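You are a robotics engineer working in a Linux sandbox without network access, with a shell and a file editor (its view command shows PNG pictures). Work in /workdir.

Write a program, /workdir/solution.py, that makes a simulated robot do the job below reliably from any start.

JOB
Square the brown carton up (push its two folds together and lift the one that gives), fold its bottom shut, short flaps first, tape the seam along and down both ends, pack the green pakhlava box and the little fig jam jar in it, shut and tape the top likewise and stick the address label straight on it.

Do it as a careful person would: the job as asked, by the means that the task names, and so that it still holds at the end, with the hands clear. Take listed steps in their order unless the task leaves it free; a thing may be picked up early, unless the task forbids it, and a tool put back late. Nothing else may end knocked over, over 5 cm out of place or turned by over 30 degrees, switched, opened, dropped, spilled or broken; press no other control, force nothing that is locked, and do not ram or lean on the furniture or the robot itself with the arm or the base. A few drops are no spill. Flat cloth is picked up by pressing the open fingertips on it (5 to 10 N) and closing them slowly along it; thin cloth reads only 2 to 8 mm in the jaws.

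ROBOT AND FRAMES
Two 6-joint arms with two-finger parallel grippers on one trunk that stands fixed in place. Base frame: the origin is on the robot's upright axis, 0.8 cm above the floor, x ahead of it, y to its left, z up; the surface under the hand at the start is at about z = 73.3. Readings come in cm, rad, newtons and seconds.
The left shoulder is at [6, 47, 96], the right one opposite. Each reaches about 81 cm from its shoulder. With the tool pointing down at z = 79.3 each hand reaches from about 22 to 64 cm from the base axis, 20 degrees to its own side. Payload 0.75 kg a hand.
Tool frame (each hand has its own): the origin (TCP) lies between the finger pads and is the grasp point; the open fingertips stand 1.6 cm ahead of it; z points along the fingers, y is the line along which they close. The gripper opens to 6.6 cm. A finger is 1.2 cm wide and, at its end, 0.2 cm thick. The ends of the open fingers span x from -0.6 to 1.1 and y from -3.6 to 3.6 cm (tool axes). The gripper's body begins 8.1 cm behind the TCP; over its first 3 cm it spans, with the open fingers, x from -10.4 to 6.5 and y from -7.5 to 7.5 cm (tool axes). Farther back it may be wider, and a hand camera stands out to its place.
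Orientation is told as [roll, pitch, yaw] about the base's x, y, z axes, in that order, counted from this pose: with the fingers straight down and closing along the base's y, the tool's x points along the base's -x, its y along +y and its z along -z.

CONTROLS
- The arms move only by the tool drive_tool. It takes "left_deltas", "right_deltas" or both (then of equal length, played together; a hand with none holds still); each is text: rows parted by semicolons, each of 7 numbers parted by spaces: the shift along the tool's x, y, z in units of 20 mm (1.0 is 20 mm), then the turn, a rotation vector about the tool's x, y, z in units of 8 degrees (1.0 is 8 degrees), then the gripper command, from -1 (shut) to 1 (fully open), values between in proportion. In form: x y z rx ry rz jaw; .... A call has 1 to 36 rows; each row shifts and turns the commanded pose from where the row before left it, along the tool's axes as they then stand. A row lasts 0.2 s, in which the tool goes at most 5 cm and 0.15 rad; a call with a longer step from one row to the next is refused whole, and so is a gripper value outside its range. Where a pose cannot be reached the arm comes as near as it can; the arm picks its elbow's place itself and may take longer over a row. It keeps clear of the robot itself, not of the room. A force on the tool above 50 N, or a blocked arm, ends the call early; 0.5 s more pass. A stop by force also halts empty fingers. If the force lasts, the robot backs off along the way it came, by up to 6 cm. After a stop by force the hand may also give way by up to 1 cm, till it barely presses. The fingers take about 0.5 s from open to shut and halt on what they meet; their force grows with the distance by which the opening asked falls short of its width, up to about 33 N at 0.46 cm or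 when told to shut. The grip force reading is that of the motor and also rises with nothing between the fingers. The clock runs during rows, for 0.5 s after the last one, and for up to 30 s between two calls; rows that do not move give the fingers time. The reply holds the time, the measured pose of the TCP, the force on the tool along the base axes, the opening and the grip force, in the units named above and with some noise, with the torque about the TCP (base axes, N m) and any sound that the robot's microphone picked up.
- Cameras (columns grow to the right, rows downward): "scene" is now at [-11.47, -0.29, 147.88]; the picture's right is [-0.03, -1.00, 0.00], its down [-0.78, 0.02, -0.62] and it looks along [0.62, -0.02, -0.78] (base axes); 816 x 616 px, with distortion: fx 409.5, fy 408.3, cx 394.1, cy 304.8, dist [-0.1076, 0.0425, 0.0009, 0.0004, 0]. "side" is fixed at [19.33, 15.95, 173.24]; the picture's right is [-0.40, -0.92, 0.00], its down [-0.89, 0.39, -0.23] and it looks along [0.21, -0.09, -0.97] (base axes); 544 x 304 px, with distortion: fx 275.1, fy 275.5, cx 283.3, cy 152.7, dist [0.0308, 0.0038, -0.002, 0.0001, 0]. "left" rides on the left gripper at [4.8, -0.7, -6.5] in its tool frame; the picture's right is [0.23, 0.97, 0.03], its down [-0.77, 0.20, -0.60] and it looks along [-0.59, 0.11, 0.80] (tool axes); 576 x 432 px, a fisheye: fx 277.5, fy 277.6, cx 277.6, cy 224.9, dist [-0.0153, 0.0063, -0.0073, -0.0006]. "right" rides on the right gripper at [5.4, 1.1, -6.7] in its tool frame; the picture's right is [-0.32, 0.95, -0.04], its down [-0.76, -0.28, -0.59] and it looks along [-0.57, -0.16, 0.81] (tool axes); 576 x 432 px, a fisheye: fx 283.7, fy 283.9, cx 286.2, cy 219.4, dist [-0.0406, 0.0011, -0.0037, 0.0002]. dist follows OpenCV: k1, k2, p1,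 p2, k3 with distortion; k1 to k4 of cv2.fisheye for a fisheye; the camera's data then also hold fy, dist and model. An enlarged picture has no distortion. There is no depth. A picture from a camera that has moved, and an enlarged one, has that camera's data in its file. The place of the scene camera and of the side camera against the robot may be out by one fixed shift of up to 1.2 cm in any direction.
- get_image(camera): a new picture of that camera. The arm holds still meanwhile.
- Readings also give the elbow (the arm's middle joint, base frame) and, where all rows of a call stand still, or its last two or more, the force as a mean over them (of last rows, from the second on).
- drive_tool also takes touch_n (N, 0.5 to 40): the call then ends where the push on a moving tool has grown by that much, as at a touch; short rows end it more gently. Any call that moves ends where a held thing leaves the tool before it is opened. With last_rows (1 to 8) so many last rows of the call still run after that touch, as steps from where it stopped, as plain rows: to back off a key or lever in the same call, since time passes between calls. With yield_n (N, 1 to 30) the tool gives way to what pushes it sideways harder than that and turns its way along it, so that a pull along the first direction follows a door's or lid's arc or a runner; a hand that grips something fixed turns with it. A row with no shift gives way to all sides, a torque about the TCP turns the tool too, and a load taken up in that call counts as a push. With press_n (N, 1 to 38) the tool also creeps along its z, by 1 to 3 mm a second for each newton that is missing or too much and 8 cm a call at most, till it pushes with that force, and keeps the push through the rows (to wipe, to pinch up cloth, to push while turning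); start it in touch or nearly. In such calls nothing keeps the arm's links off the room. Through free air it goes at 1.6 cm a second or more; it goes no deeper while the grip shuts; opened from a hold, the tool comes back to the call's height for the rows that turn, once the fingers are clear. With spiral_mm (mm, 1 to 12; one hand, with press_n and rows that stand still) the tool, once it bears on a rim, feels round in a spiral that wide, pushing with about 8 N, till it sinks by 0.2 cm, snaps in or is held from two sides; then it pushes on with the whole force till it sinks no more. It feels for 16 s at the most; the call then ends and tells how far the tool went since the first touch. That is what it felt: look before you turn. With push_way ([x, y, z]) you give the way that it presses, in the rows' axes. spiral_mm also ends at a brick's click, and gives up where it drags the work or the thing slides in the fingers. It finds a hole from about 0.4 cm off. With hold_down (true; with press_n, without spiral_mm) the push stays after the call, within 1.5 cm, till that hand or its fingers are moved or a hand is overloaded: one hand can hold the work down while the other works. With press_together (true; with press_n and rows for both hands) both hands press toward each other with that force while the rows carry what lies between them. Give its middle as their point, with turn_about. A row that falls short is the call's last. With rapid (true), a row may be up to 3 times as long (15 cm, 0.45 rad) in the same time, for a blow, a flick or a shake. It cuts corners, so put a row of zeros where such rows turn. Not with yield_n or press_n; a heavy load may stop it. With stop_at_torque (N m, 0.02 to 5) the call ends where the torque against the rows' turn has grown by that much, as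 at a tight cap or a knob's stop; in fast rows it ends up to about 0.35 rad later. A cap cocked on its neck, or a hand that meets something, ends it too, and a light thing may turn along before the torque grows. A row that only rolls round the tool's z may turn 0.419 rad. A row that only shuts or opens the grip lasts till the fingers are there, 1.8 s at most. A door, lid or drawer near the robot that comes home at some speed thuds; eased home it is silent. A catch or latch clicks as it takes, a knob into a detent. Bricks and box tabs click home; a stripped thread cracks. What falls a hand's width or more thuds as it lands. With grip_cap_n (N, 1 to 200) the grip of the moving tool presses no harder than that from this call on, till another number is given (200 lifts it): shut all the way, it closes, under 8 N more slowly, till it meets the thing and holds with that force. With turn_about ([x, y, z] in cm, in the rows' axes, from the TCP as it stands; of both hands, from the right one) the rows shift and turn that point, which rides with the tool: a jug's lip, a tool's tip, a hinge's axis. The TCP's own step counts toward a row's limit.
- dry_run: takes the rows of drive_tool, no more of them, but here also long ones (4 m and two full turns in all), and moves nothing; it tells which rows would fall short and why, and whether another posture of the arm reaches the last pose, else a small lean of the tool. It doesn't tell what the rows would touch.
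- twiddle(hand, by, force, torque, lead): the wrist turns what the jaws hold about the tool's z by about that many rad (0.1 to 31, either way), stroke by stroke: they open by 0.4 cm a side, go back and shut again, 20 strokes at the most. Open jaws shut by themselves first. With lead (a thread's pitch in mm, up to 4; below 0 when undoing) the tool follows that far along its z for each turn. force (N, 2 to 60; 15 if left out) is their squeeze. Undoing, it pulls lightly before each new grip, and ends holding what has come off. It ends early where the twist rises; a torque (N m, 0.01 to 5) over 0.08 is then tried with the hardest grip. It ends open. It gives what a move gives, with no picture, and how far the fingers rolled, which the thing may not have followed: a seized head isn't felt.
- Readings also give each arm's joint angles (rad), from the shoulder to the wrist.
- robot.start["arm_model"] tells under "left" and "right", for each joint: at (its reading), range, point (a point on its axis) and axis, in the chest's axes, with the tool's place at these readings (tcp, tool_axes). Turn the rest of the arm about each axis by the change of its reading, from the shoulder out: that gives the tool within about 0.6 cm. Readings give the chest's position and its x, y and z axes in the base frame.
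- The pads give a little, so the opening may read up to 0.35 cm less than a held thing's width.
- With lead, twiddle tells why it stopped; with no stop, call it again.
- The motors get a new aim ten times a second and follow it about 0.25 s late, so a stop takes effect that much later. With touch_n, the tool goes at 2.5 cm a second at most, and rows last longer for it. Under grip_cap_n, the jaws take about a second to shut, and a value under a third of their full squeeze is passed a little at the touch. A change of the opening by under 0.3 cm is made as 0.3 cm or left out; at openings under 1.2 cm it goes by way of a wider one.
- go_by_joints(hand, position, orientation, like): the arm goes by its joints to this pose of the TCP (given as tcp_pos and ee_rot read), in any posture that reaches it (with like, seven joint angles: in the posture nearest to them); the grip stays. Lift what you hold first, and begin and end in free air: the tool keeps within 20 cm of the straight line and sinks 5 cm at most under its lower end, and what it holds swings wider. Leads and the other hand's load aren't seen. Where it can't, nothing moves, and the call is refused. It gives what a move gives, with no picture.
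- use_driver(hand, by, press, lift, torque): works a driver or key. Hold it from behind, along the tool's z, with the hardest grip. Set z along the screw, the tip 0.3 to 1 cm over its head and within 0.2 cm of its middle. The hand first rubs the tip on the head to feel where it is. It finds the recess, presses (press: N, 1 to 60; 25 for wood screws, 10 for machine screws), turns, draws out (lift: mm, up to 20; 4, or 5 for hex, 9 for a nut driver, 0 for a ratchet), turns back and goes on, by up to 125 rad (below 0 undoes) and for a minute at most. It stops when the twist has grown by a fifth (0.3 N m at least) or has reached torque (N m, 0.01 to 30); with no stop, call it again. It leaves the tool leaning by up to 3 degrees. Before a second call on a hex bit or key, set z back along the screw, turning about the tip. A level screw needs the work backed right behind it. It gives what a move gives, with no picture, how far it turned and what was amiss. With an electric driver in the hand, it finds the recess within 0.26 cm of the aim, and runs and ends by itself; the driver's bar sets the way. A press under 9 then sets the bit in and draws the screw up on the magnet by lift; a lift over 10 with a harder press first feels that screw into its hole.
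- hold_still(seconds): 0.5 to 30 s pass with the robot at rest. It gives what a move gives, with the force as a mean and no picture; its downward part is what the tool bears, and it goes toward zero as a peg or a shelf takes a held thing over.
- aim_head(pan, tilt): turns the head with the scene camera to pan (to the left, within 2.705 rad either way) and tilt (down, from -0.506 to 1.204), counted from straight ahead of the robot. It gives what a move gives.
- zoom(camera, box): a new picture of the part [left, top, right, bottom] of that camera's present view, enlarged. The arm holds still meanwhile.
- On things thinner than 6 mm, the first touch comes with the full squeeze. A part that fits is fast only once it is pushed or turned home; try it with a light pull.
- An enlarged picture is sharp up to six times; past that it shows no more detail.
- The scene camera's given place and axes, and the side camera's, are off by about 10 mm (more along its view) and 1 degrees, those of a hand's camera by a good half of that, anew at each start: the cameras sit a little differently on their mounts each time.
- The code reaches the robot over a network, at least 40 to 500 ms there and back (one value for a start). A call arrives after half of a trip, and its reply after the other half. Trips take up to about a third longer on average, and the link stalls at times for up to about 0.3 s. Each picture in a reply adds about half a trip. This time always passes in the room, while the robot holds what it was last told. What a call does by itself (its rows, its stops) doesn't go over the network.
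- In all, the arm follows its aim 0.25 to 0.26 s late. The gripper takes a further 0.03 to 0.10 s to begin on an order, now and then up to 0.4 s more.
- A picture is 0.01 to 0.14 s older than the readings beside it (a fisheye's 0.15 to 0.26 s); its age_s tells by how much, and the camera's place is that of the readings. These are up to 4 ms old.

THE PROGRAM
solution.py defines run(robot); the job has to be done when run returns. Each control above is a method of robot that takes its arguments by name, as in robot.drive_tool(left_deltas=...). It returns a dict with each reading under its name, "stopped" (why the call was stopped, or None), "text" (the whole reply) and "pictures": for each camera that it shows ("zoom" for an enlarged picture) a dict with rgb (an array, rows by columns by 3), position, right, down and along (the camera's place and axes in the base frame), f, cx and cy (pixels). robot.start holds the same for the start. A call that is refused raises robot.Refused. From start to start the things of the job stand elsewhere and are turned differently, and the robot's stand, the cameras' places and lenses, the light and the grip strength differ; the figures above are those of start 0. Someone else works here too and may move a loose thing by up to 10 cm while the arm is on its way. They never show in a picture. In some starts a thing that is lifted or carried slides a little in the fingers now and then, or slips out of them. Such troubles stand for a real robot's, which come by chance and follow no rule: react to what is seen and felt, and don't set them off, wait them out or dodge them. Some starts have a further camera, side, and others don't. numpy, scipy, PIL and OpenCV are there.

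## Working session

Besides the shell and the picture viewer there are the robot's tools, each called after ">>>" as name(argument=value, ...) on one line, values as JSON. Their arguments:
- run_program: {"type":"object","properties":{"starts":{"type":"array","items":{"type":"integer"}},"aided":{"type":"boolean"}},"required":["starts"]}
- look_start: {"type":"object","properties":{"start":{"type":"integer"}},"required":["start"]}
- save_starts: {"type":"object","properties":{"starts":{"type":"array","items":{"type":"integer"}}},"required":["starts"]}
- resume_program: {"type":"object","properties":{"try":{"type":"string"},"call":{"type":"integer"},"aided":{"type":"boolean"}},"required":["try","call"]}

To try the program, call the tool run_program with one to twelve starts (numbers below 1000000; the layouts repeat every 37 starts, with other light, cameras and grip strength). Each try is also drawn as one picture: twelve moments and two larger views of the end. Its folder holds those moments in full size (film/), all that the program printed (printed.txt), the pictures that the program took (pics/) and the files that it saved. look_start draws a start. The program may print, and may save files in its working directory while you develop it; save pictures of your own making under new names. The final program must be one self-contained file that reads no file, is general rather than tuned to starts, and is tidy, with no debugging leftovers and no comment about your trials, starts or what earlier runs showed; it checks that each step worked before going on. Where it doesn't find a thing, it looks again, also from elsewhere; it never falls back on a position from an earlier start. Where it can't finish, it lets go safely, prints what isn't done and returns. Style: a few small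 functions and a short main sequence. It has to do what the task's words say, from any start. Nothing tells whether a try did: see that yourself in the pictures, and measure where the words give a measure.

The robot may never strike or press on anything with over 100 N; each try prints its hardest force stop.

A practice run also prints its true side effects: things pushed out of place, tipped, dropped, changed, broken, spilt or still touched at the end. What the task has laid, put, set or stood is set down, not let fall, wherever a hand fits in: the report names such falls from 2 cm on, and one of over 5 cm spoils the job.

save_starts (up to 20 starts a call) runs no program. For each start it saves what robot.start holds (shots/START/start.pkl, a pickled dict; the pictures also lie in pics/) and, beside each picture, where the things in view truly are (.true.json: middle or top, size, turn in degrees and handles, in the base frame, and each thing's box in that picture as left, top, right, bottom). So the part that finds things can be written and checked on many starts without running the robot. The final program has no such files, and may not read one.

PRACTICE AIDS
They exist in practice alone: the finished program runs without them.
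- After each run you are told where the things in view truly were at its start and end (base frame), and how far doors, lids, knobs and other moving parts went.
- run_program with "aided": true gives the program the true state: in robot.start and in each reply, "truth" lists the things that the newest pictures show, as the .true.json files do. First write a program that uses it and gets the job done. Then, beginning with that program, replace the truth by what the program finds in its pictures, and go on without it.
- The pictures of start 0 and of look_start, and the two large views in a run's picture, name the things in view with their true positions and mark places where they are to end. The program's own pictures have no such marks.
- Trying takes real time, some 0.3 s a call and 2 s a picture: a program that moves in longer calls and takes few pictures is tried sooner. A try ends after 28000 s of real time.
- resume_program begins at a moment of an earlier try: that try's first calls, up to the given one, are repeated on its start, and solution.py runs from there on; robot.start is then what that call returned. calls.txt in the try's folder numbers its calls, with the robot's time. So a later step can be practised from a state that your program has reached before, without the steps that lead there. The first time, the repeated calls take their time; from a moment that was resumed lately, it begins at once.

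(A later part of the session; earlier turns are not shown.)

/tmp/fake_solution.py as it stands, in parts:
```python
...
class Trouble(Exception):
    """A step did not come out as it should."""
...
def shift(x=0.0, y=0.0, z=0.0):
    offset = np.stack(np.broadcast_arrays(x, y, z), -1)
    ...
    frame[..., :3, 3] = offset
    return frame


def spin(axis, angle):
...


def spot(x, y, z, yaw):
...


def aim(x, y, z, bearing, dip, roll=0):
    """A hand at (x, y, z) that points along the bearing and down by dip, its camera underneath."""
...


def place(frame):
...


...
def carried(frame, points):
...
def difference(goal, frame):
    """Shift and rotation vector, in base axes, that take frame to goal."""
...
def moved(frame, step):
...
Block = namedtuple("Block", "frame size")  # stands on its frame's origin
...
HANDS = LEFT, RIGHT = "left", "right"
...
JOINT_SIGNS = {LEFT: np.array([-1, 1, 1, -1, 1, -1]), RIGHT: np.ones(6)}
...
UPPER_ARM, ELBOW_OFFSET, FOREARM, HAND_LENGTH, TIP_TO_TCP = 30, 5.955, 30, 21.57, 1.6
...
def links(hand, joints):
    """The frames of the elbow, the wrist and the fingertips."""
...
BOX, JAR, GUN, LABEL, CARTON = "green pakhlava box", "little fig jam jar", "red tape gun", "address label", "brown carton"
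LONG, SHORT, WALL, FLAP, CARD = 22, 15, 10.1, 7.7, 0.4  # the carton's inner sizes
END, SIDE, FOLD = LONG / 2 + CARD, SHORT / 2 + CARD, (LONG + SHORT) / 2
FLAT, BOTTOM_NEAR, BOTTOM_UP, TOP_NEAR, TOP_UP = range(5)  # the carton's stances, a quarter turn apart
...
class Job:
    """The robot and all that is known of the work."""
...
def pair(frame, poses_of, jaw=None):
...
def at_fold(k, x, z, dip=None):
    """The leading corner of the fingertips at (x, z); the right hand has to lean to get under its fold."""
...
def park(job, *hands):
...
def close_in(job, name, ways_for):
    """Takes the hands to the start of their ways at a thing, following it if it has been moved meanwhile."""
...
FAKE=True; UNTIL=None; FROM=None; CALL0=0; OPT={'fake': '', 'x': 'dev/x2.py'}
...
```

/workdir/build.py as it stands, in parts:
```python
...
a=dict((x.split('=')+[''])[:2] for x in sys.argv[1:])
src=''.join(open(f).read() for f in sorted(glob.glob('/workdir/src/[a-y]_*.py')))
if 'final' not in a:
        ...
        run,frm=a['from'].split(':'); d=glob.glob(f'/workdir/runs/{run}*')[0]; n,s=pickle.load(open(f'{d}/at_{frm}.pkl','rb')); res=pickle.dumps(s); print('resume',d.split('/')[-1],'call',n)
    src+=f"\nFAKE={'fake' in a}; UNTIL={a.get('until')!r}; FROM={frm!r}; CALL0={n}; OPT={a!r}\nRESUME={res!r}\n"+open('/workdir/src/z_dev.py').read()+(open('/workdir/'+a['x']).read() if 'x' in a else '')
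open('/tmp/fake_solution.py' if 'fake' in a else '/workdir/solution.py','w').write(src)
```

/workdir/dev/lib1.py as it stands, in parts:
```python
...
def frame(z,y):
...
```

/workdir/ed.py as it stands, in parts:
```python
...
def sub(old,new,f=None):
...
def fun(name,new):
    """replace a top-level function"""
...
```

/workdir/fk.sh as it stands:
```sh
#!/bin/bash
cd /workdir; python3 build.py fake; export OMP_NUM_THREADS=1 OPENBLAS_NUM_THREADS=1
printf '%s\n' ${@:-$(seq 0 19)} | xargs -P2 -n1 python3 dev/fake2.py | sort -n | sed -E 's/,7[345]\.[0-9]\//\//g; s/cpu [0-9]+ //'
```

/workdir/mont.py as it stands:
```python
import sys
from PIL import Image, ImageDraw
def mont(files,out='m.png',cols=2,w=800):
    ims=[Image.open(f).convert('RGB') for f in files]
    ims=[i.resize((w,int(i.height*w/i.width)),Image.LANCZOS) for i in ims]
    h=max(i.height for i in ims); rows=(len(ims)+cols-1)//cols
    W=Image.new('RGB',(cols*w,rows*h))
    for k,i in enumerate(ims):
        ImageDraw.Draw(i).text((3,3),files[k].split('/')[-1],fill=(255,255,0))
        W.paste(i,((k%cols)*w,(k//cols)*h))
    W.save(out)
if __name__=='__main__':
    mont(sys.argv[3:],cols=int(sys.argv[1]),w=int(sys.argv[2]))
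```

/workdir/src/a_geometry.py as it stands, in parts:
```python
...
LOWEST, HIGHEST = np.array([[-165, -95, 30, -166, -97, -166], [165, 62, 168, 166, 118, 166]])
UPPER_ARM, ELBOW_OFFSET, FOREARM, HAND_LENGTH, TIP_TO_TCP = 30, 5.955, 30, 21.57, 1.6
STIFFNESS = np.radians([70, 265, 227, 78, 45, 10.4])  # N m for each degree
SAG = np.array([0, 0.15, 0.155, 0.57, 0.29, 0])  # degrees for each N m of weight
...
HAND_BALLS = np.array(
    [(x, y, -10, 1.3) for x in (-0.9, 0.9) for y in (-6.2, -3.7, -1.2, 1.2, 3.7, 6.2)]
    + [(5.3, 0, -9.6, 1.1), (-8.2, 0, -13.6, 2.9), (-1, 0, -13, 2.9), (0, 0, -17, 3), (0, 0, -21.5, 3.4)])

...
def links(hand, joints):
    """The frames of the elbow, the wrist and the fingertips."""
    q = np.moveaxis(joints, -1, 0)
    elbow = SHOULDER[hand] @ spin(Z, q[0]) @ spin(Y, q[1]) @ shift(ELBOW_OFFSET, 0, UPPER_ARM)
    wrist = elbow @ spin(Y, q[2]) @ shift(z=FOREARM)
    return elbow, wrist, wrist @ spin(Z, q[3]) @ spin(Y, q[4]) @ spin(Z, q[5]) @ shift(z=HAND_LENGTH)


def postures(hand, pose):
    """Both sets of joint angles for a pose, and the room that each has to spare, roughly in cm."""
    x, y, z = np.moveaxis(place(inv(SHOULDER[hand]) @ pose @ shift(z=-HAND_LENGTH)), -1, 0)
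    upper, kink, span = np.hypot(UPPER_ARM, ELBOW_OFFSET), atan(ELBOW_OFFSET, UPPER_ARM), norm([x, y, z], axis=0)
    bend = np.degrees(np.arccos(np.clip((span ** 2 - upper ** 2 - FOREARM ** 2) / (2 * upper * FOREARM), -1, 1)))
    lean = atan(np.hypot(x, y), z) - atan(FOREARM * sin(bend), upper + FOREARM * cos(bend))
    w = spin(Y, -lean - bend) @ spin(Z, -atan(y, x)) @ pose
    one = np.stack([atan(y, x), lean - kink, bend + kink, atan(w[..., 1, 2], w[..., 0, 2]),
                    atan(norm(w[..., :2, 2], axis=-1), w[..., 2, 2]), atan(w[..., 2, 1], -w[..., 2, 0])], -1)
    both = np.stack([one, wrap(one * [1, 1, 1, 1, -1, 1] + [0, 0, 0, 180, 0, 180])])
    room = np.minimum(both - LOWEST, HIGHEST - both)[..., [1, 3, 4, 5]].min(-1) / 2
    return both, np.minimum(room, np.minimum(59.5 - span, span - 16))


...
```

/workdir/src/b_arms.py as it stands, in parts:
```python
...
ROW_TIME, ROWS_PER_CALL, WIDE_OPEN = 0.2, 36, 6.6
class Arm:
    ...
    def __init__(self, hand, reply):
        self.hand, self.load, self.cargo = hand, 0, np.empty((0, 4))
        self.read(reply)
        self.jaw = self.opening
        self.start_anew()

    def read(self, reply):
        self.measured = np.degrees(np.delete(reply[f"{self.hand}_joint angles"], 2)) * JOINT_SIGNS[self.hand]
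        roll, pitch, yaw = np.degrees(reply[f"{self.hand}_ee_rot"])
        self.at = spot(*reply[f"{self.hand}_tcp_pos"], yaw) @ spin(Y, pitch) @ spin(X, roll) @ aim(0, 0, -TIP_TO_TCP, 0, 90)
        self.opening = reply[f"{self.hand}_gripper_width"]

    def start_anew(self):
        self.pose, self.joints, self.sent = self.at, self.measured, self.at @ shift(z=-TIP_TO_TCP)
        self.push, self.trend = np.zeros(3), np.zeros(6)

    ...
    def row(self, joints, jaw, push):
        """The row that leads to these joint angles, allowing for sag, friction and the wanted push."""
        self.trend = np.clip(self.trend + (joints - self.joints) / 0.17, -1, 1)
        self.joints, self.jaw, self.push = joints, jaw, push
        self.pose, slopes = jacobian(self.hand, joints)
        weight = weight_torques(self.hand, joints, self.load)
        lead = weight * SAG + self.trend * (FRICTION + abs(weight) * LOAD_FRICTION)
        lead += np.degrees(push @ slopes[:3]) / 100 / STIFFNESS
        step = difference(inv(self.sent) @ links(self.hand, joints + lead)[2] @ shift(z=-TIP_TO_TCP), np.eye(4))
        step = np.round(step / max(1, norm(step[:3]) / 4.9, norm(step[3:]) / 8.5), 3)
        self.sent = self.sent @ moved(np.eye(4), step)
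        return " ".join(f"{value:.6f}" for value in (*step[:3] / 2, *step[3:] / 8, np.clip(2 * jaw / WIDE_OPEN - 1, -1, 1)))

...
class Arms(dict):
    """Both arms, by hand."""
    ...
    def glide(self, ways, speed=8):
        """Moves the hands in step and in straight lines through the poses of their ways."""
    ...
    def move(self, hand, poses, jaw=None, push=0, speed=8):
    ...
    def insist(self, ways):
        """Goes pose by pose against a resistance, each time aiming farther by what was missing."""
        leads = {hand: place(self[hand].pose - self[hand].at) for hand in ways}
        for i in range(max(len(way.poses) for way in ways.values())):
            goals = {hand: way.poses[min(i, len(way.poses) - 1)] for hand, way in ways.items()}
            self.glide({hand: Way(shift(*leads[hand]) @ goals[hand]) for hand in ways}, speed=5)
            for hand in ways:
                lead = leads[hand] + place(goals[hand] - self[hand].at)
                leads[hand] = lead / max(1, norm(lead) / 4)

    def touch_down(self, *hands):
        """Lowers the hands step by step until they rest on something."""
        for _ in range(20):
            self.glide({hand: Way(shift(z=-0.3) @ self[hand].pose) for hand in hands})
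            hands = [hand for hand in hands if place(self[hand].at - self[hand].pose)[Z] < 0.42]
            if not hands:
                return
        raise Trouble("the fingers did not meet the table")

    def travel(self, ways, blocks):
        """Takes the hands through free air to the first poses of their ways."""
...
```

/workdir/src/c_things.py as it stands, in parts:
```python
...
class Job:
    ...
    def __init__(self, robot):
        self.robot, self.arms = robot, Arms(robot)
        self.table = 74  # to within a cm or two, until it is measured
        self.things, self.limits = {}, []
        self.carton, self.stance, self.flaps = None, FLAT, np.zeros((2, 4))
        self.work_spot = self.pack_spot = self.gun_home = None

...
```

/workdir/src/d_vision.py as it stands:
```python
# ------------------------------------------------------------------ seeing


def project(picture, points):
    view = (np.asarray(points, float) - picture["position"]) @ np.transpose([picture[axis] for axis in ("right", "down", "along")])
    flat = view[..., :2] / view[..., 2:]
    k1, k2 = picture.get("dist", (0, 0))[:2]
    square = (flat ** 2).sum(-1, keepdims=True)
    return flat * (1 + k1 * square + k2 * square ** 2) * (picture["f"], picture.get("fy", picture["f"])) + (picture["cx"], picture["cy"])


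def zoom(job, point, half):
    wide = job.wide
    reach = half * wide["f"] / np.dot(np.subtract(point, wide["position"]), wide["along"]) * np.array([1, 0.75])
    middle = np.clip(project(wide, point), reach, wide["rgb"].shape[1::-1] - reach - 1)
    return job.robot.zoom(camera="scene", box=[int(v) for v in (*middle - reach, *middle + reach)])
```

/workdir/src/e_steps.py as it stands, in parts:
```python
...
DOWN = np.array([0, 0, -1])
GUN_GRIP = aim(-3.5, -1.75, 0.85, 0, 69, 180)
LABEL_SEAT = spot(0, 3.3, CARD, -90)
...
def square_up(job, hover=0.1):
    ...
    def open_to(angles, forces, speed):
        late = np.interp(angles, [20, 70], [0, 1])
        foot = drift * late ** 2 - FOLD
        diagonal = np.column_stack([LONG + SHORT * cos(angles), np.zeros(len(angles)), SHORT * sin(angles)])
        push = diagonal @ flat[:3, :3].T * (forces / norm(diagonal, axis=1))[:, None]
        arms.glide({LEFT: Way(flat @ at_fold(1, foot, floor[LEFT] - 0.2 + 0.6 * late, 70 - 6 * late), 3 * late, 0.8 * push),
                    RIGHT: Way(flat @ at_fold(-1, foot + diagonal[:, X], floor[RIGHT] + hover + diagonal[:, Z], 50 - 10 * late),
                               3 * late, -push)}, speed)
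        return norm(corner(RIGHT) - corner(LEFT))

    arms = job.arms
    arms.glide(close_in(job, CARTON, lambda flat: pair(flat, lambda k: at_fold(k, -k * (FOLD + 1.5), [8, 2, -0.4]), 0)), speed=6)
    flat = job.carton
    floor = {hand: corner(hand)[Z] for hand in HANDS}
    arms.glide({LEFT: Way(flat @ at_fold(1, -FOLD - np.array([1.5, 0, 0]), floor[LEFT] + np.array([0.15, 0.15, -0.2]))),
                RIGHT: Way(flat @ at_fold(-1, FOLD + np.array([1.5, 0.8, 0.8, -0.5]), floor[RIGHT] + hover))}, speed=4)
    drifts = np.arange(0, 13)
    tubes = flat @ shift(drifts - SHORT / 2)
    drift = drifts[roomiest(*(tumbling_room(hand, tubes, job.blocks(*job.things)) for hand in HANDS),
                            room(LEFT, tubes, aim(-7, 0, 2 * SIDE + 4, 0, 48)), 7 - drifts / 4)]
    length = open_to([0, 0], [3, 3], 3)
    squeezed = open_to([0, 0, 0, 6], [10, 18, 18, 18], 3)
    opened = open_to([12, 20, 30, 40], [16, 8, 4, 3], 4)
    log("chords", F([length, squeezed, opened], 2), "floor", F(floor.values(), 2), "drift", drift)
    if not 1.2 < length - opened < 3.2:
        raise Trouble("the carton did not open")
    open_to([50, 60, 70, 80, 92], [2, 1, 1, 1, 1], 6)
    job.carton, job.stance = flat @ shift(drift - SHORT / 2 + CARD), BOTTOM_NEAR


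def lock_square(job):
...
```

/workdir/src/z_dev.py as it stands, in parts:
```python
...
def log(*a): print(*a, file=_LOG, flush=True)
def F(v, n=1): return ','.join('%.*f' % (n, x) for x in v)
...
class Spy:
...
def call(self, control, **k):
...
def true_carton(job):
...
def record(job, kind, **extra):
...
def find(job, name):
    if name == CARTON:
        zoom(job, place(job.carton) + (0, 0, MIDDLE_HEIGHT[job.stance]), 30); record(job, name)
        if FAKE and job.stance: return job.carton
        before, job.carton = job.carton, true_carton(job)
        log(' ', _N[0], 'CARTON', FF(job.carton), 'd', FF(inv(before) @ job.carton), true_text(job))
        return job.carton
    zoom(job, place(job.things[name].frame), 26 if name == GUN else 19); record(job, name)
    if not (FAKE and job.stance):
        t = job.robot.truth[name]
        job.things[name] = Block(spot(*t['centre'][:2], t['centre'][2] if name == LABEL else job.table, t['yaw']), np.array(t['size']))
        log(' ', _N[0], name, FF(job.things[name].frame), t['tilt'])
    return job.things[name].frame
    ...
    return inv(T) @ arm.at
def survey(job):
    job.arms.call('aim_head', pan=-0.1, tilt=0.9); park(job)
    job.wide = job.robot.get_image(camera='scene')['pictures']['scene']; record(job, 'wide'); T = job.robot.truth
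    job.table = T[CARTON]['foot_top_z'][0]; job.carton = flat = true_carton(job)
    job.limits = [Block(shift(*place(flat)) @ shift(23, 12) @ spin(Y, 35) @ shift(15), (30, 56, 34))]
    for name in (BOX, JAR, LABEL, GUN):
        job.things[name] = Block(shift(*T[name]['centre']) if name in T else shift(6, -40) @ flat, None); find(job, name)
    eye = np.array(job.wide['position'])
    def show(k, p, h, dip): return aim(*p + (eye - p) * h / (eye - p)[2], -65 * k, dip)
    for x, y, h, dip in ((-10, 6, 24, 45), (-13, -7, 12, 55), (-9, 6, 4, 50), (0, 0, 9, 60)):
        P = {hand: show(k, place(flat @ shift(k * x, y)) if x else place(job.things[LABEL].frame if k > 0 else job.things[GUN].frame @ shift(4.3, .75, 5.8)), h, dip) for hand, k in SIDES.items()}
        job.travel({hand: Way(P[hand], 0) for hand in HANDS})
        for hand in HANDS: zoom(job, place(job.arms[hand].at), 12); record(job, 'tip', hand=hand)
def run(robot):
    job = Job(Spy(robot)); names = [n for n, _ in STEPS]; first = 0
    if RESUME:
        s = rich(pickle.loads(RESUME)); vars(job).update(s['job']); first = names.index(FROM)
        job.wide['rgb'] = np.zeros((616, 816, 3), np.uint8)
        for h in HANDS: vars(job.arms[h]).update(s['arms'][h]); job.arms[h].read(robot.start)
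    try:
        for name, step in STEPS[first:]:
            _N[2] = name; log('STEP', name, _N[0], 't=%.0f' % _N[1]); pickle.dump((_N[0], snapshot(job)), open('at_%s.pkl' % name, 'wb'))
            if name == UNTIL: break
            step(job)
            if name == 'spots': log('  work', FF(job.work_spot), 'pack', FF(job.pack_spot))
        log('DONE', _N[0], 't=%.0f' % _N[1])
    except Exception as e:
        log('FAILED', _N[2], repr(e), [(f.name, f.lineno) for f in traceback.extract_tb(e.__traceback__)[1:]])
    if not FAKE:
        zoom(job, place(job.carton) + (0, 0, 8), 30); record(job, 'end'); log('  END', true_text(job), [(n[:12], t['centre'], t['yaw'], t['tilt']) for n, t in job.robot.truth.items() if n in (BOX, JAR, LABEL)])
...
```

```bash
cd /workdir && cat > /tmp/p.py <<'E'
import sys; sys.path.insert(0,'/workdir')
from ed import *
sub('''UPPER_ARM, ELBOW_OFFSET, FOREARM, HAND_LENGTH, TIP_TO_TCP = 30, 5.955, 30, 21.57, 1.6
''','''UPPER_ARM, ELBOW_OFFSET, FOREARM = 30, 5.955, 30
WRIST_TO_TIPS, TIPS_TO_TCP = shift(0.35, 0, 21.52), shift(-0.35, 0, -1.55)
''')
sub('''@ spin(Z, q[5]) @ shift(z=HAND_LENGTH)''','''@ spin(Z, q[5]) @ WRIST_TO_TIPS''')
sub('''@ pose @ shift(z=-HAND_LENGTH))''','''@ pose @ inv(WRIST_TO_TIPS))''')
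sub('''    [(x, y, -10, 1.3) for x in (-0.9, 0.9) for y in (-6.2, -3.7, -1.2, 1.2, 3.7, 6.2)]
    + [(5.3, 0, -9.6, 1.1), (-8.2, 0, -13.6, 2.9), (-1, 0, -13, 2.9), (0, 0, -17, 3), (0, 0, -21.5, 3.4)])''',
'''    [(x, y, -10, 1.3) for x in (-1.2, 0.6) for y in (-6.2, -3.7, -1.2, 1.2, 3.7, 6.2)]
    + [(5, 0, -9.6, 1.1), (-8.5, 0, -13.6, 2.9), (-1.3, 0, -13, 2.9), (-0.3, 0, -17, 3), (-0.3, 0, -21.5, 3.4)])''')
sub('''        self.hand, self.load, self.cargo = hand, 0, np.empty((0, 4))
''','''        self.hand, self.load, self.cargo = hand, 0, np.empty((0, 4))
        self.zeros = np.zeros(6)  # what the joints' readings are out by
''')
sub('''        self.measured = np.degrees(np.delete(reply[f"{self.hand}_joint angles"], 2)) * JOINT_SIGNS[self.hand]
        roll, pitch, yaw = np.degrees(reply[f"{self.hand}_ee_rot"])
        self.at = spot(*reply[f"{self.hand}_tcp_pos"], yaw) @ spin(Y, pitch) @ spin(X, roll) @ aim(0, 0, -TIP_TO_TCP, 0, 90)
        self.opening = reply[f"{self.hand}_gripper_width"]

    def start_anew(self):
        self.pose, self.joints, self.sent = self.at, self.measured, self.at @ shift(z=-TIP_TO_TCP)
''','''        self.measured = np.degrees(np.delete(reply[f"{self.hand}_joint angles"], 2)) * JOINT_SIGNS[self.hand] + self.zeros
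        self.at, self.opening = links(self.hand, self.measured)[2], reply[f"{self.hand}_gripper_width"]

    def tcp(self, joints):
        """The pose that the robot reads at these joint angles."""
        return links(self.hand, joints - self.zeros)[2] @ TIPS_TO_TCP

    def start_anew(self):
        self.pose, self.joints, self.sent = self.at, self.measured, self.tcp(self.measured)
''')
sub('''links(self.hand, joints + lead)[2] @ shift(z=-TIP_TO_TCP), np.eye(4))''','''self.tcp(joints + lead), np.eye(4))''')
sub('''        for hand in ways:
            self.settle(self[hand])

    def settle(self, arm):
        """In free air: sets the arm anew if it is not where it was told to be."""
        error = difference(arm.pose, arm.at)
        if norm(error[:3]) > 0.8 or norm(error[3:]) > 3 or abs(arm.measured - arm.joints).max() > 60:
            tcp = arm.pose @ shift(z=-TIP_TO_TCP)
            angles = Rotation.from_matrix((tcp @ spin(Y, 180))[:3, :3]).as_euler("xyz")
            self.call("go_by_joints", hand=arm.hand, position=place(tcp).tolist(), orientation=angles.tolist(),
                      like=np.insert(np.radians(arm.joints) * JOINT_SIGNS[arm.hand], 2, 0).tolist())
            arm.sent = tcp
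            self.move(arm.hand, arm.pose)
''','''        for hand in ways:
            if abs(self[hand].measured - self[hand].joints).max() > 60 or norm(place(self[hand].pose - self[hand].at)) > 1:
                self.settle(self[hand])

    def settle(self, arm):
        """In free air: gives the robot the arm's pose and posture outright, for the rows to count from."""
        arm.sent = arm.tcp(arm.joints)
        angles = Rotation.from_matrix((arm.sent @ spin(Y, 180))[:3, :3]).as_euler("xyz")
        self.call("go_by_joints", hand=arm.hand, position=place(arm.sent).tolist(), orientation=angles.tolist(),
                  like=np.insert(np.radians(arm.joints) * JOINT_SIGNS[arm.hand], 2, 0).tolist())
        self.move(arm.hand, arm.pose)
''')
sub('''        self.things, self.limits = {}, []
''','''        self.lens = robot.start["pictures"]["scene"]
        self.eye, self.mount = camera_frame(self.lens), np.eye(4)  # the scene camera, and its place against the stated one
        self.things, self.limits = {}, []
''')
sub('GUN_GRIP = aim(-3.5, -1.75, 0.85, 0, 69, 180)','GUN_GRIP = aim(-3.2, -1.75, 1, 0, 69, 180)')
sub('''    arms.glide(close_in(job, CARTON, lambda flat: pair(flat, lambda k: at_fold(k, -k * (FOLD + 1.5), [8, 2, -0.4]), 0)), speed=6)
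''','''    arms.glide(close_in(job, CARTON, lambda flat: pair(flat, lambda k: at_fold(k, -k * (FOLD + 1.5), [8, 0.8]), 0)), speed=6)
    arms.touch_down(*HANDS)
''')
sub('''3 * late, 0.8 * push),''','''3 * late, push * (0.8, 0.8, 0)),''')
sub('''[16, 8, 4, 3], 4)''','''[17, 16, 15, 14], 4)''')
sub('''[2, 1, 1, 1, 1], 6)''','''[14, 14, 14, 14, 14], 6)''')
sub('''    job.carton, job.stance = flat @ shift(drift - SHORT / 2 + CARD), BOTTOM_NEAR
''','''    job.carton, job.stance = flat @ shift(drift - SHORT / 2 + CARD), BOTTOM_NEAR
    find(job, CARTON)
''')
open('/workdir/src/d_vision.py','w').write('''# ------------------------------------------------------------------ seeing

Picture = namedtuple("Picture", "rgb frame focus centre")
FINGER = np.array([(side * x, y, -depth) for depth, x, thickness in ((0, 0.5, 0.1), (0.3, 0.6, 0.11), (5.7, 2.4, 1.9))
                   for side in (-1, 1) for y in (0, thickness)])
SHOWN_POSES = [(20, 11, 106, 120, 5, 20), (18, 7, 112, 95, 45, 10), (25, 5, 107, 40, 0, 70), (31, 8, 93, 20, 0, 25),
               (41, 14, 89, 90, 30, 15), (39, 7, 89, 100, 50, 45), (32, 6, 89, 105, 55, 20), (27, 11, 91, 145, 65, 25)]


def camera_frame(picture):
    return np.vstack([np.transpose([picture[key] for key in ("right", "down", "along", "position")]), [0, 0, 0, 1]])


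def project(picture, points):
    view = (np.asarray(points) - place(picture.frame)) @ picture.frame[:3, :3]
    return view[..., :2] / view[..., 2:] * picture.focus + picture.centre


def look(job, point, half):
    """An enlarged picture from the scene camera, about 2 * half wide at the point."""
    lens, (x, y, depth) = job.lens, carried(inv(job.eye), [point])[0]
    middle = np.array([x, y]) / depth * lens["f"] * (1 + lens["dist"][0] * (x * x + y * y) / depth ** 2)
    reach = half * lens["f"] / depth * np.array([1, 0.75])
    middle = np.clip(middle + (lens["cx"], lens["cy"]), reach, lens["rgb"].shape[1::-1] - reach - 1)
    picture = job.robot.zoom(camera="scene", box=[int(edge) for edge in (*middle - reach, *middle + reach)])["pictures"]["zoom"]
    job.eye = camera_frame(picture) @ job.mount
    return Picture(blur(np.float32(picture["rgb"]), 1), job.eye, picture["f"], (picture["cx"], picture["cy"]))


def blur(image, sigma):
    return cv2.GaussianBlur(image, (0, 0), sigma)


def silhouette(picture, parts):
    """Where the picture would show these convex parts."""
    canvas = np.zeros(picture.rgb.shape[:2], np.float32)
    for part in parts:
        cv2.fillConvexPoly(canvas, cv2.convexHull(np.int32(project(picture, part) * 16)), 1, shift=4)
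    return canvas


def match(image, shape, pixel, offset, size, sigma, reach):
    """How far the shape's outline around the pixel is shifted in the image, and its contrast there."""
    edges = cv2.getRectSubPix(blur(shape, sigma) - blur(shape, 2 * sigma), (size, size), pixel.tolist())
    edges *= np.outer(np.hanning(size), np.hanning(size)) ** 0.5
    edges /= np.where(edges > 0, edges[edges > 0].sum(), -edges[edges < 0].sum())
    contrast = cv2.matchTemplate(cv2.getRectSubPix(image, (size + 2 * reach,) * 2, (pixel + offset).tolist()), edges, cv2.TM_CCORR)
    return offset + np.subtract(cv2.minMaxLoc(contrast)[3], reach), contrast.max()


def see_fingertips(picture, arm):
    """Each open fingertip that shows clearly: its place in the hand and its pixel."""
    dark = -np.log(np.clip(picture.rgb.max(2), 60, 130))
    fingers = silhouette(picture, [carried(arm.at, (FINGER + (0, arm.opening / 2, 0)) * (1, side, 1)) for side in (-1, 1)])
    rough, _ = match(dark, fingers, project(picture, place(arm.at)), 0, 341, 4, 170)
    for tip in np.array([(0, side * (arm.opening / 2 + 0.05), 0) for side in (-1, 1)]):
        pixel = project(picture, place(arm.at @ shift(*tip)))
        offset, contrast = match(dark, fingers, pixel, rough, 51, 1, 22)
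        if contrast > 0.25:
            yield tip, pixel + offset


def calibrate(job):
    """Finds from pictures of the fingertips how the camera truly sits and what the joints' readings are out by."""
    def unpack(errors):
        camera, *zeros = np.split(errors * np.array([1.5] * 6 + [1, 0.15, 0.15, 2.5, 2.5, 2.5] * 2), 3)
        return moved(np.eye(4), camera), dict(zip(HANDS, zeros))

    def misses(errors):
        mount, zeros = unpack(errors)
        pixels = np.ravel([project(picture._replace(frame=picture.frame @ mount), place(links(hand, joints + zeros[hand])[2] @ shift(*tip))) - pixel
                           for picture, hand, joints, tip, pixel in sightings])
        return np.concatenate([pixels / (16 + pixels ** 2) ** 0.25, errors])

    sightings = []
    for x, y, z, bearing, dip, roll in SHOWN_POSES:
        job.travel(pair(shift(0, -10), lambda k: aim(x, k * y, z, -k * bearing, dip, k * roll), WIDE_OPEN))
        for hand, arm in job.arms.items():
            picture = look(job, place(arm.at), 14)
            sightings += [(picture, hand, arm.measured, *seen) for seen in see_fingertips(picture, arm)]
    fit = least_squares(misses, np.zeros(18))
    if (abs(fit.fun[:-18]) < 2).sum() < 32:
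        raise Trouble("the fingertips were not seen well enough")
    job.mount, zeros = unpack(fit.x)
    log("CAL", len(sightings), F(np.percentile(abs(fit.fun[:-18]), [50, 90, 100])), "cam", F(difference(job.eye @ job.mount, job.eye), 2), *[F(z, 2) for z in zeros.values()])
    for hand, arm in job.arms.items():
        arm.zeros = zeros[hand]


''')
z=open('/workdir/src/z_dev.py').read()
z=z.replace('zoom(job,','look(job,')
i=z.index('def survey(job):'); j=z.index('def run(robot):')
z=z[:i]+'''_see = see_fingertips
def see_fingertips(picture, arm):
    if FAKE: return [(t, project(picture, place(arm.at @ shift(*t)))) for t in np.array([(0, 3, 0), (0, -3, 0)])]
    seen = list(_see(picture, arm)); record(JOB, 'tip', hand=arm.hand, seen=seen); return seen
def survey(job):
    job.arms.call('aim_head', pan=-0.1, tilt=0.9); park(job)
    for arm in job.arms.values(): job.arms.settle(arm)
    look(job, (45, -10, 74), 72); record(job, 'wide')
    job.limits = [Block(shift(), (300, 300, 84)), Block(shift(90), (62, 300, 115))]
    calibrate(job); park(job)
    look(job, (45, -10, 74), 72); record(job, 'wide'); T = job.robot.truth
    job.table = T[CARTON]['foot_top_z'][0]; job.carton = flat = true_carton(job)
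    job.limits = [Block(shift(*place(flat)) @ shift(23, 12) @ spin(Y, 35) @ shift(15), (30, 56, 34))]
    for name in (BOX, JAR, LABEL, GUN):
        job.things[name] = Block(shift(*T[name]['centre']) if name in T else shift(6, -34) @ flat, None); find(job, name)
'''+z[j:]
z=z.replace("    job = Job(Spy(robot));","    global JOB\n    JOB = job = Job(Spy(robot));").replace("job.wide['rgb']","job.lens['rgb']")
open('/workdir/src/z_dev.py','w').write(z+'''if FAKE: Arms.touch_down = lambda *a: None
''')
E
python3 /tmp/p.py && ./fk.sh 0 6 9 12 && python3 build.py
```

```text
0 work 40.0,-10.0/-56 pack 34.4,-1.7/-56 | DONE 306 t=635 room.r.q5=0
6 work 43.0,-12.0/-59 pack 36.8,-1.7/-59 | DONE 296 t=615 
9 work 38.5,-12.0/-59 pack 33.3,-3.4/-59 | DONE 301 t=602 lock.r.body=-0.5 btape.r.q3=0
12 work 40.0,-10.0/-56 pack 34.4,-1.7/-56 | DONE 301 t=600 jar.l.q3=0
```

>>> run_program(starts=[0,6,9], aided=true)

```text
start 0: the program ran to its end; ended at 115 s after 62 calls; force stops 0; side effects: pc carton right is still touched; pc carton left is still touched; picture: runs/058_start0/film.png
truly, at the start (base frame, cm): brown carton middle [44.0, -7.0, 73.4], turned -80.0 degrees; green pakhlava box middle [37.1, 32.1, 75.0], turned 0.0 degrees; brown carton inside top [39.6, -7.8, 81.1], turned -80.0 degrees; little fig jam jar middle [39.6, 20.7, 75.6], turned -108.0 degrees; address label middle [54.5, 27.6, 80.8], turned -91.0 degrees; label feeder middle [57.1, 27.6, 77.0], turned -91.0 degrees; brown carton left bottom flap middle [35.0, -5.0, 74.1], turned to 0.0 degrees (shut 90.0, open 0.0); brown carton front bottom flap middle [35.2, -8.6, 73.4], turned to 0.0 degrees (shut 90.0, open 0.0); brown carton left wall middle [43.4, -3.6, 74.1],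 turned to 2.0 degrees (shut 90.0, open 0.0); brown carton back bottom flap middle [37.8, -23.3, 74.3], turned to 0.0 degrees (shut 90.0, open 0.0); brown carton back wall middle [46.6, -21.8, 74.3], turned to 178.0 degrees (shut 90.0, open 0.0); brown carton left top flap middle [51.8, -2.1, 74.1], turned to 0.0 degrees (shut 90.0, open 0.0); brown carton front top flap middle [52.7, -5.5, 73.4], turned to 0.0 degrees (shut 90.0, open 0.0); brown carton back top flap middle [55.3, -20.3, 74.3], turned to 0.0 degrees (shut 90.0, open 0.0); red tape gun middle [48.4, -41.6, 76.1], turned 11.0 degrees
truly, at the end (base frame, cm): brown carton middle [46.0, -10.0, 73.9], turned -81.0 degrees; green pakhlava box middle [37.1, 32.1, 75.0], turned 0.0 degrees; little fig jam jar middle [39.6, 20.7, 75.6], turned -108.0 degrees; address label middle [54.5, 27.6, 80.8], turned -91.0 degrees; brown carton left wall middle [44.8, -1.2, 81.7], turned to 74.3 degrees (shut 90.0, open 0.0); brown carton right wall middle [48.2, -23.3, 80.8], turned to 74.3 degrees (shut 90.0, open 0.0); brown carton left top flap middle [53.1, 0.1, 81.6], turned to 0.0 degrees (shut 90.0, open 0.0); brown carton left bottom flap middle [36.4, -2.5, 81.8], turned to -0.0 degrees (shut 90.0, open 0.0); brown carton right bottom flap middle [39.8, -24.6, 80.9], turned to -0.0 degrees (shut 90.0, open 0.0); brown carton back wall middle [47.0, -14.5, 88.6], turned to 105.7 degrees (shut 90.0, open 0.0); brown carton right top flap middle [56.6, -22.0, 80.7], turned to -0.0 degrees (shut 90.0, open 0.0); brown carton back bottom flap middle [38.2, -15.9, 88.7], turned to 0.0 degrees (shut 90.0, open 0.0); brown carton front top flap middle [54.8, -8.6, 73.8], turned to 0.4 degrees (shut 90.0, open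 0.0); brown carton front bottom flap middle [37.3, -11.4, 74.1], turned to 0.0 degrees (shut 90.0, open 0.0); brown carton back top flap middle [55.7, -13.1, 88.5], turned to 0.0 degrees (shut 90.0, open 0.0); label feeder middle [57.1, 27.6, 77.0], turned -91.0 degrees
truly, parts that move: brown carton left bottom flap turns from 90 (shut) to 0 (open) degrees: 0 at the start, 0 to 0 on the way, -0 at the end; brown carton front bottom flap turns from 90 (shut) to 0 (open) degrees: 0 at the start, 0 to 0 on the way, 0 at the end; brown carton left wall turns from 90 (shut) to 0 (open) degrees: 2 at the start, 2 to 74.6 on the way, 74.3 at the end; brown carton back bottom flap turns from 90 (shut) to 0 (open) degrees: 0 at the start, 0 to 0 on the way, 0 at the end; brown carton back wall turns from 90 (shut) to 0 (open) degrees: 178 at the start, 105.4 to 178 on the way, 105.7 at the end; brown carton left top flap turns from 90 (shut) to 0 (open) degrees: 0 at the start, 0 to 0 on the way, 0 at the end; brown carton front top flap turns from 90 (shut) to 0 (open) degrees: 0 at the start, 0 to 0.4 on the way, 0.4 at the end; brown carton back top flap turns from 90 (shut) to 0 (open) degrees: 0 at the start, 0 to 0 on the way, 0 at the end

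start 6: the program ran to its end; ended at 88 s after 61 calls; force stops 0; side effects: pc carton right is still touched; pc carton back is still touched; pc carton left is still touched; picture: runs/058_start6/film.png
truly, at the start (base frame, cm): brown carton middle [49.3, -5.6, 73.4], turned -79.0 degrees; green pakhlava box middle [35.5, 30.1, 74.9], turned 38.0 degrees; brown carton inside top [44.9, -6.4, 81.1], turned -79.0 degrees; little fig jam jar middle [38.2, 18.6, 75.6], turned -108.0 degrees; address label middle [54.5, 25.2, 80.8], turned -97.0 degrees; brown carton left bottom flap middle [40.3, -3.8, 74.1], turned to 0.0 degrees (shut 90.0, open 0.0); brown carton front bottom flap middle [40.6, -7.3, 73.4], turned to 0.0 degrees (shut 90.0, open 0.0); label feeder middle [57.1, 24.9, 77.0], turned -97.0 degrees; brown carton back bottom flap middle [43.5, -22.0, 74.3], turned to 0.0 degrees (shut 90.0, open 0.0); brown carton left wall middle [48.7, -2.1, 74.1], turned to 2.0 degrees (shut 90.0, open 0.0); brown carton back wall middle [52.2, -20.3, 74.3], turned to 178.0 degrees (shut 90.0, open 0.0); brown carton left top flap middle [57.0, -0.5, 74.1], turned to 0.0 degrees (shut 90.0, open 0.0); brown carton front top flap middle [58.0, -3.9, 73.4], turned to 0.0 degrees (shut 90.0, open 0.0)
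truly, at the end (base frame, cm): brown carton middle [48.8, -2.8, 76.0], turned -79.0 degrees; green pakhlava box middle [35.5, 30.1, 74.9], turned 38.0 degrees; brown carton inside top [44.1, -1.8, 83.5], turned -79.0 degrees; little fig jam jar middle [38.2, 18.6, 75.6], turned -108.0 degrees; address label middle [54.5, 25.2, 80.8], turned -97.0 degrees; brown carton left wall middle [48.1, 0.7, 75.8], turned to 2.0 degrees (shut 90.0, open 0.0); brown carton left top flap middle [56.5, 2.3, 75.8], turned to -0.0 degrees (shut 90.0, open 0.0); brown carton right wall middle [52.1, -20.4, 80.7], turned to 2.0 degrees (shut 90.0, open 0.0); brown carton left bottom flap middle [39.8, -0.9, 75.8], turned to 0.0 degrees (shut 90.0, open 0.0); brown carton front top flap middle [57.5, -1.2, 76.0], turned to 0.0 degrees (shut 90.0, open 0.0); brown carton front bottom flap middle [40.1, -4.5, 76.0], turned to 0.0 degrees (shut 90.0, open 0.0); brown carton right bottom flap middle [43.8, -22.0, 80.7], turned to -0.0 degrees (shut 90.0, open 0.0); brown carton back wall middle [51.5, -16.9, 80.5], turned to 178.0 degrees (shut 90.0, open 0.0); brown carton right top flap middle [60.5, -18.8, 80.7], turned to -0.0 degrees (shut 90.0, open 0.0); brown carton back bottom flap middle [42.8, -18.6, 80.5], turned to 0.0 degrees (shut 90.0, open 0.0); brown carton back top flap middle [60.2, -15.2, 80.5], turned to 0.0 degrees (shut 90.0, open 0.0)
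truly, parts that move: brown carton left bottom flap turns from 90 (shut) to 0 (open) degrees: 0 at the start, 0 to 0 on the way, 0 at the end; brown carton front bottom flap turns from 90 (shut) to 0 (open) degrees: 0 at the start, 0 to 0 on the way, 0 at the end; brown carton back bottom flap turns from 90 (shut) to 0 (open) degrees: 0 at the start, 0 to 0 on the way, 0 at the end; brown carton left wall turns from 90 (shut) to 0 (open) degrees: 2 at the start, 2 to 2.1 on the way, 2 at the end; brown carton back wall turns from 90 (shut) to 0 (open) degrees: 178 at the start, 178 to 178 on the way, 178 at the end; brown carton left top flap turns from 90 (shut) to 0 (open) degrees: 0 at the start, 0 to 0 on the way, -0 at the end; brown carton front top flap turns from 90 (shut) to 0 (open) degrees: 0 at the start, 0 to 0 on the way, 0 at the end; brown carton back top flap turns from 90 (shut) to 0 (open) degrees: 0 at the start, 0 to 0 on the way, 0 at the end

start 9: the program ran to its end; ended at 82 s after 58 calls; force stops 1, the hardest at 59 N; side effects: pc carton left is still touched; picture: runs/058_start9/film.png
truly, at the start (base frame, cm): brown carton middle [42.7, -6.4, 73.5], turned -105.0 degrees; green pakhlava box middle [35.9, 32.4, 75.0], turned 25.0 degrees; brown carton inside top [38.4, -5.2, 81.2], turned -105.0 degrees; little fig jam jar middle [33.4, 21.2, 75.8], turned -84.0 degrees; address label middle [49.7, 30.7, 80.8], turned -91.0 degrees; label feeder middle [52.3, 30.7, 77.1], turned -91.0 degrees; brown carton left bottom flap middle [35.4, -0.8, 74.1], turned to 0.0 degrees (shut 90.0, open 0.0); brown carton front bottom flap middle [34.1, -4.1, 73.5], turned to 0.0 degrees (shut 90.0, open 0.0); brown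 carton back bottom flap middle [30.3, -18.6, 74.4], turned to 0.0 degrees (shut 90.0, open 0.0); brown carton left wall middle [43.6, -3.0, 74.1], turned to 2.0 degrees (shut 90.0, open 0.0); brown carton back wall middle [38.8, -20.8, 74.4], turned to 178.0 degrees (shut 90.0, open 0.0); brown carton left top flap middle [51.8, -5.2, 74.1], turned to 0.0 degrees (shut 90.0, open 0.0); brown carton front top flap middle [51.3, -8.7, 73.5], turned to 0.0 degrees (shut 90.0, open 0.0); brown carton back top flap middle [47.4, -23.1, 74.4], turned to 0.0 degrees (shut 90.0, open 0.0)
truly, at the end (base frame, cm): brown carton middle [42.8, -6.8, 73.5], turned -106.0 degrees; green pakhlava box middle [35.9, 32.4, 75.0], turned 25.0 degrees; brown carton inside top [38.5, -5.6, 81.2], turned -106.0 degrees; little fig jam jar middle [33.4, 21.2, 75.8], turned -84.0 degrees; address label middle [49.7, 30.7, 80.8], turned -91.0 degrees; brown carton left wall middle [43.8, -3.4, 74.1], turned to 2.0 degrees (shut 90.0, open 0.0); brown carton right wall middle [37.8, -24.7, 73.8], turned to 2.0 degrees (shut 90.0, open 0.0); brown carton left top flap middle [51.9, -5.7, 74.1], turned to 0.0 degrees (shut 90.0, open 0.0); brown carton left bottom flap middle [35.6, -1.2, 74.1], turned to 0.0 degrees (shut 90.0, open 0.0); brown carton right bottom flap middle [29.6, -22.4, 73.8], turned to -0.0 degrees (shut 90.0, open 0.0); brown carton right top flap middle [46.0, -26.9, 73.8], turned to -0.0 degrees (shut 90.0, open 0.0); brown carton back wall middle [38.8, -21.3, 74.4], turned to 178.0 degrees (shut 90.0, open 0.0); brown carton front top flap middle [51.4, -9.2, 73.5], turned to 0.0 degrees (shut 90.0, open 0.0); brown carton front bottom flap middle [34.3, -4.4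, 73.5], turned to 0.0 degrees (shut 90.0, open 0.0); brown carton back bottom flap middle [30.2, -18.9, 74.4], turned to 0.0 degrees (shut 90.0, open 0.0); brown carton back top flap middle [47.3, -23.7, 74.4], turned to 0.0 degrees (shut 90.0, open 0.0)
truly, parts that move: brown carton left bottom flap turns from 90 (shut) to 0 (open) degrees: 0 at the start, 0 to 0 on the way, 0 at the end; brown carton front bottom flap turns from 90 (shut) to 0 (open) degrees: 0 at the start, 0 to 0 on the way, 0 at the end; brown carton back bottom flap turns from 90 (shut) to 0 (open) degrees: 0 at the start, 0 to 0 on the way, 0 at the end; brown carton left wall turns from 90 (shut) to 0 (open) degrees: 2 at the start, 2 to 2 on the way, 2 at the end; brown carton back wall turns from 90 (shut) to 0 (open) degrees: 178 at the start, 178 to 178 on the way, 178 at the end; brown carton left top flap turns from 90 (shut) to 0 (open) degrees: 0 at the start, 0 to 0 on the way, 0 at the end; brown carton front top flap turns from 90 (shut) to 0 (open) degrees: 0 at the start, 0 to 0 on the way, 0 at the end; brown carton back top flap turns from 90 (shut) to 0 (open) degrees: 0 at the start, 0 to 0 on the way, 0 at the end
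```

```bash
cd /workdir && for s in 0 6 9; do echo == $s; grep -v '^  \. \|rooms' runs/058_start$s/log.txt | cut -c1-200 | head -40; done
```

```text
== 0
STEP survey 0 t=0
CAL 27 0.4,1.3,6.7 cam 0.78,-0.89,-1.61,0.16,0.80,-0.10 -1.09,0.02,-0.22,1.41,-2.39,-0.05 0.76,0.08,-0.07,-1.94,0.65,-0.20
  36 green pakhlava box 37.1,32.1,73.2/0 0
  37 little fig jam jar 39.6,20.7,73.2/-108 0
  38 address label 54.5,27.6,80.8/-91 0
  39 red tape gun 48.4,-41.6,73.2/11 0
STEP spots 39 t=62
  work 40.0,-10.0,73.2/-56 pack 34.4,-1.7,73.2/-56
STEP room 39 t=62
  40 red tape gun 48.4,-41.6,73.2/11 0
  42 red tape gun 48.4,-41.6,73.2/11 0
STEP square 49 t=87
  50 CARTON 45.3,-14.4,73.2/-80 d 0.0,0.0,0.0/-0 z0.2 tilt 0 
  52 CARTON 45.3,-14.4,73.2/-80 d 0.0,0.0,0.0/-0 z0.2 tilt 0 wl=2
chords 36.68,36.55,34.17 floor 0.42,0.81 drift 4
FAILED square Trouble('the move was cut short: stopped in row 12 (right hand): the arm was blocked (hand on something outside); the commanded pose is now the measured one') [('square_up', 723), ('open
  END z0.7 tilt 2 tf=0 wl=74 wr=74 [('green pakhla', [37.1, 32.1, 75.0], 0.0, 0), ('little fig j', [39.6, 20.7, 75.6], -108.0, 0), ('address labe', [54.5, 27.6, 80.8], -91.0, 0)]
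== 6
STEP survey 0 t=0
CAL 30 0.4,1.7,7.7 cam -0.30,-0.46,-1.36,1.11,1.35,0.30 0.89,-0.06,-0.03,-0.14,3.66,4.63 0.96,0.09,0.16,0.15,-0.23,3.15
  36 green pakhlava box 35.5,30.1,73.2/38 0
  37 little fig jam jar 38.2,18.6,73.2/-108 0
  38 address label 54.5,25.2,80.8/-97 0
  39 red tape gun 60.3,-45.5,73.2/17 0
STEP spots 39 t=50
  work 43.0,-12.0,73.2/-59 pack 36.8,-1.7,73.2/-59
STEP room 39 t=50
  40 red tape gun 60.3,-45.5,73.2/17 0
  42 red tape gun 60.3,-45.5,73.2/17 0
STEP square 49 t=68
  50 CARTON 50.7,-13.0,73.2/-79 d 0.0,0.0,0.0/-0 z0.2 tilt 0 
  52 CARTON 50.7,-13.0,73.2/-79 d 0.0,0.0,0.0/-0 z0.2 tilt 0 wl=2
chords 36.74,35.82,31.34 floor 0.37,0.68 drift 5
FAILED square Trouble('the carton did not open') [('square_up', 722)]
  END z2.8 tilt 14 wl=2 [('green pakhla', [35.5, 30.1, 74.9], 38.0, 0), ('little fig j', [38.2, 18.6, 75.6], -108.0, 0), ('address labe', [54.5, 25.2, 80.8], -97.0, 0)]
== 9
STEP survey 0 t=0
CAL 32 0.7,1.7,2.3 cam -0.11,-0.83,0.00,-0.48,0.22,0.85 -1.12,0.18,-0.15,4.83,1.63,1.83 1.33,0.25,0.14,-0.98,-2.84,-0.74
  36 green pakhlava box 35.9,32.4,73.3/25 0
  37 little fig jam jar 33.4,21.2,73.3/-84 0
  38 address label 49.7,30.7,80.8/-91 0
  39 red tape gun 47.1,-43.1,73.3/-19 0
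STEP spots 39 t=52
  work 38.5,-12.0,73.3/-59 pack 33.3,-3.4,73.3/-59
STEP room 39 t=52
  40 red tape gun 47.1,-43.1,73.3/-19 0
  42 red tape gun 47.1,-43.1,73.3/-19 0
STEP square 49 t=71
  50 CARTON 40.8,-13.6,73.3/-105 d 0.0,0.0,0.0/-0 z0.2 tilt 0 
  52 CARTON 40.8,-13.6,73.3/-105 d 0.0,0.0,0.0/-0 z0.2 tilt 0 wl=2
FAILED square Trouble('the move was cut short: stopped in row 6 (right hand): the force on the tool passed its limit at 59 N (the readings are from after the stop); the commanded pose is now the measu
  END z0.2 tilt 0 wl=2 [('green pakhla', [35.9, 32.4, 75.0], 25.0, 0), ('little fig j', [33.4, 21.2, 75.8], -84.0, 0), ('address labe', [49.7, 30.7, 80.8], -91.0, 0)]
```

```bash
cd /workdir && for s in 0 6 9; do echo == $s; sed -n '/STEP square/,$p' runs/058_start$s/log.txt | grep '^  \. ' | cut -c1-130; done; python3 mont.py 2 780 runs/058_start0/v062.jpg runs/058_start6/v061.jpg
```

```text
== 0
  . 51 travel:363 l e=0.1,-0.2,-0.1 r0 F=-8,7,1 w0.0 r e=0.1,-0.0,0.0 r0 F=-9,1,3 w0.0
  . 53 square_up:707 l e=-0.0,-0.1,0.1 r0 F=1,-0,3 w0.0 r e=0.0,-0.0,0.1 r0 F=-8,-2,6 w0.0
  . 54 touch_down:342 l e=-0.1,-0.0,0.1 r0 F=-4,3,4 w0.0 r e=-0.0,0.0,0.4 r0 F=-12,-1,11 w0.0
  . 55 touch_down:342 l e=-0.2,-0.1,0.2 r0 F=-10,9,10 w0.0 r e=0.1,-0.0,0.7 r0 F=-15,-4,16 w0.0
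  . 56 touch_down:342 l e=-0.1,-0.0,0.5 r0 F=-15,18,18 w0.0
  . 57 square_up:711 l e=0.1,-0.2,0.2 r0 F=-10,11,7 w0.0 r e=0.2,-0.4,-0.0 r0 F=9,-2,-6 w0.0
  . 58 open_to:701 l e=0.1,-0.2,0.2 r0 F=-8,10,8 w0.0 r e=-0.2,0.1,0.1 r1 F=-3,-2,-2 w0.0
  . 59 open_to:701 l e=0.9,-0.0,0.3 r2 F=-10,25,3 w0.0 r e=-0.6,0.2,0.1 r2 F=10,-17,-5 w0.0
  . 60 open_to:701 l e=0.9,-0.0,0.1 r1 F=-1,11,0 w1.1 r e=-0.4,0.8,0.5 r1 F=5,-10,3 w1.2
  . 61 open_to:701 l e=0.0,0.0,0.0 r0 F=0,-0,-1 w3.0 r e=0.0,0.0,0.0 r0 F=-1,-1,0 w2.9 stopped in row 12 (right hand): the arm was
== 6
  . 51 travel:363 l e=-0.3,-0.1,0.1 r0 F=-10,8,1 w0.0 r e=0.1,-0.0,-0.0 r0 F=-9,0,2 w0.0
  . 53 square_up:707 l e=-0.4,-0.0,-0.2 r1 F=-6,4,3 w0.0 r e=0.0,-0.0,0.1 r1 F=-9,-0,4 w0.0
  . 54 touch_down:342 l e=-0.1,-0.2,0.2 r0 F=-2,2,3 w0.0 r e=0.1,0.0,0.2 r0 F=-11,-2,7 w0.0
  . 55 touch_down:342 l e=-0.3,-0.1,0.1 r0 F=-10,9,5 w0.0 r e=0.0,0.0,0.5 r0 F=-10,-2,9 w0.0
  . 56 touch_down:342 l e=-0.1,-0.2,0.5 r0 F=-10,9,7 w0.0
  . 57 square_up:711 l e=0.5,0.1,0.5 r1 F=-4,5,7 w0.0 r e=0.1,-0.3,-0.1 r0 F=12,-1,-7 w0.0
  . 58 open_to:701 l e=0.4,0.0,0.4 r1 F=-8,10,7 w0.0 r e=-0.2,0.2,0.0 r0 F=-2,-2,-2 w0.0
  . 59 open_to:701 l e=0.7,-0.7,0.8 r2 F=-10,22,11 w0.0 r e=-0.6,0.2,0.1 r1 F=13,-17,-5 w0.0
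  . 60 open_to:701 l e=0.7,-1.1,1.9 r3 F=-13,20,15 w1.3 r e=-1.3,1.6,-0.8 r3 F=4,-10,-6 w1.2
== 9
  . 51 travel:363 l e=-0.1,-0.1,0.2 r0 F=-11,8,1 w0.0 r e=0.2,-0.1,0.1 r0 F=2,0,3 w0.0
  . 53 square_up:707 l e=-0.0,-0.2,0.2 r0 F=-2,1,3 w0.0 r e=-0.1,-0.1,-0.1 r1 F=-4,-1,4 w0.0
  . 54 touch_down:342 l e=-0.0,-0.2,0.2 r0 F=-2,1,4 w0.0 r e=-0.0,-0.1,0.1 r0 F=-7,-3,12 w0.0
  . 55 touch_down:342 l e=-0.0,-0.2,0.5 r0 F=-7,4,6 w0.0 r e=-0.0,-0.2,0.3 r1 F=-13,-8,25 w0.0
  . 56 touch_down:342 r e=-0.0,-0.2,0.7 r1 F=-17,-11,35 w0.0
  . 57 square_up:711 l e=0.0,0.0,0.0 r0 F=-4,4,2 w0.0 r e=0.0,0.0,0.0 r0 F=-2,1,2 w0.0 stopped in row 6 (right hand): the force on
```

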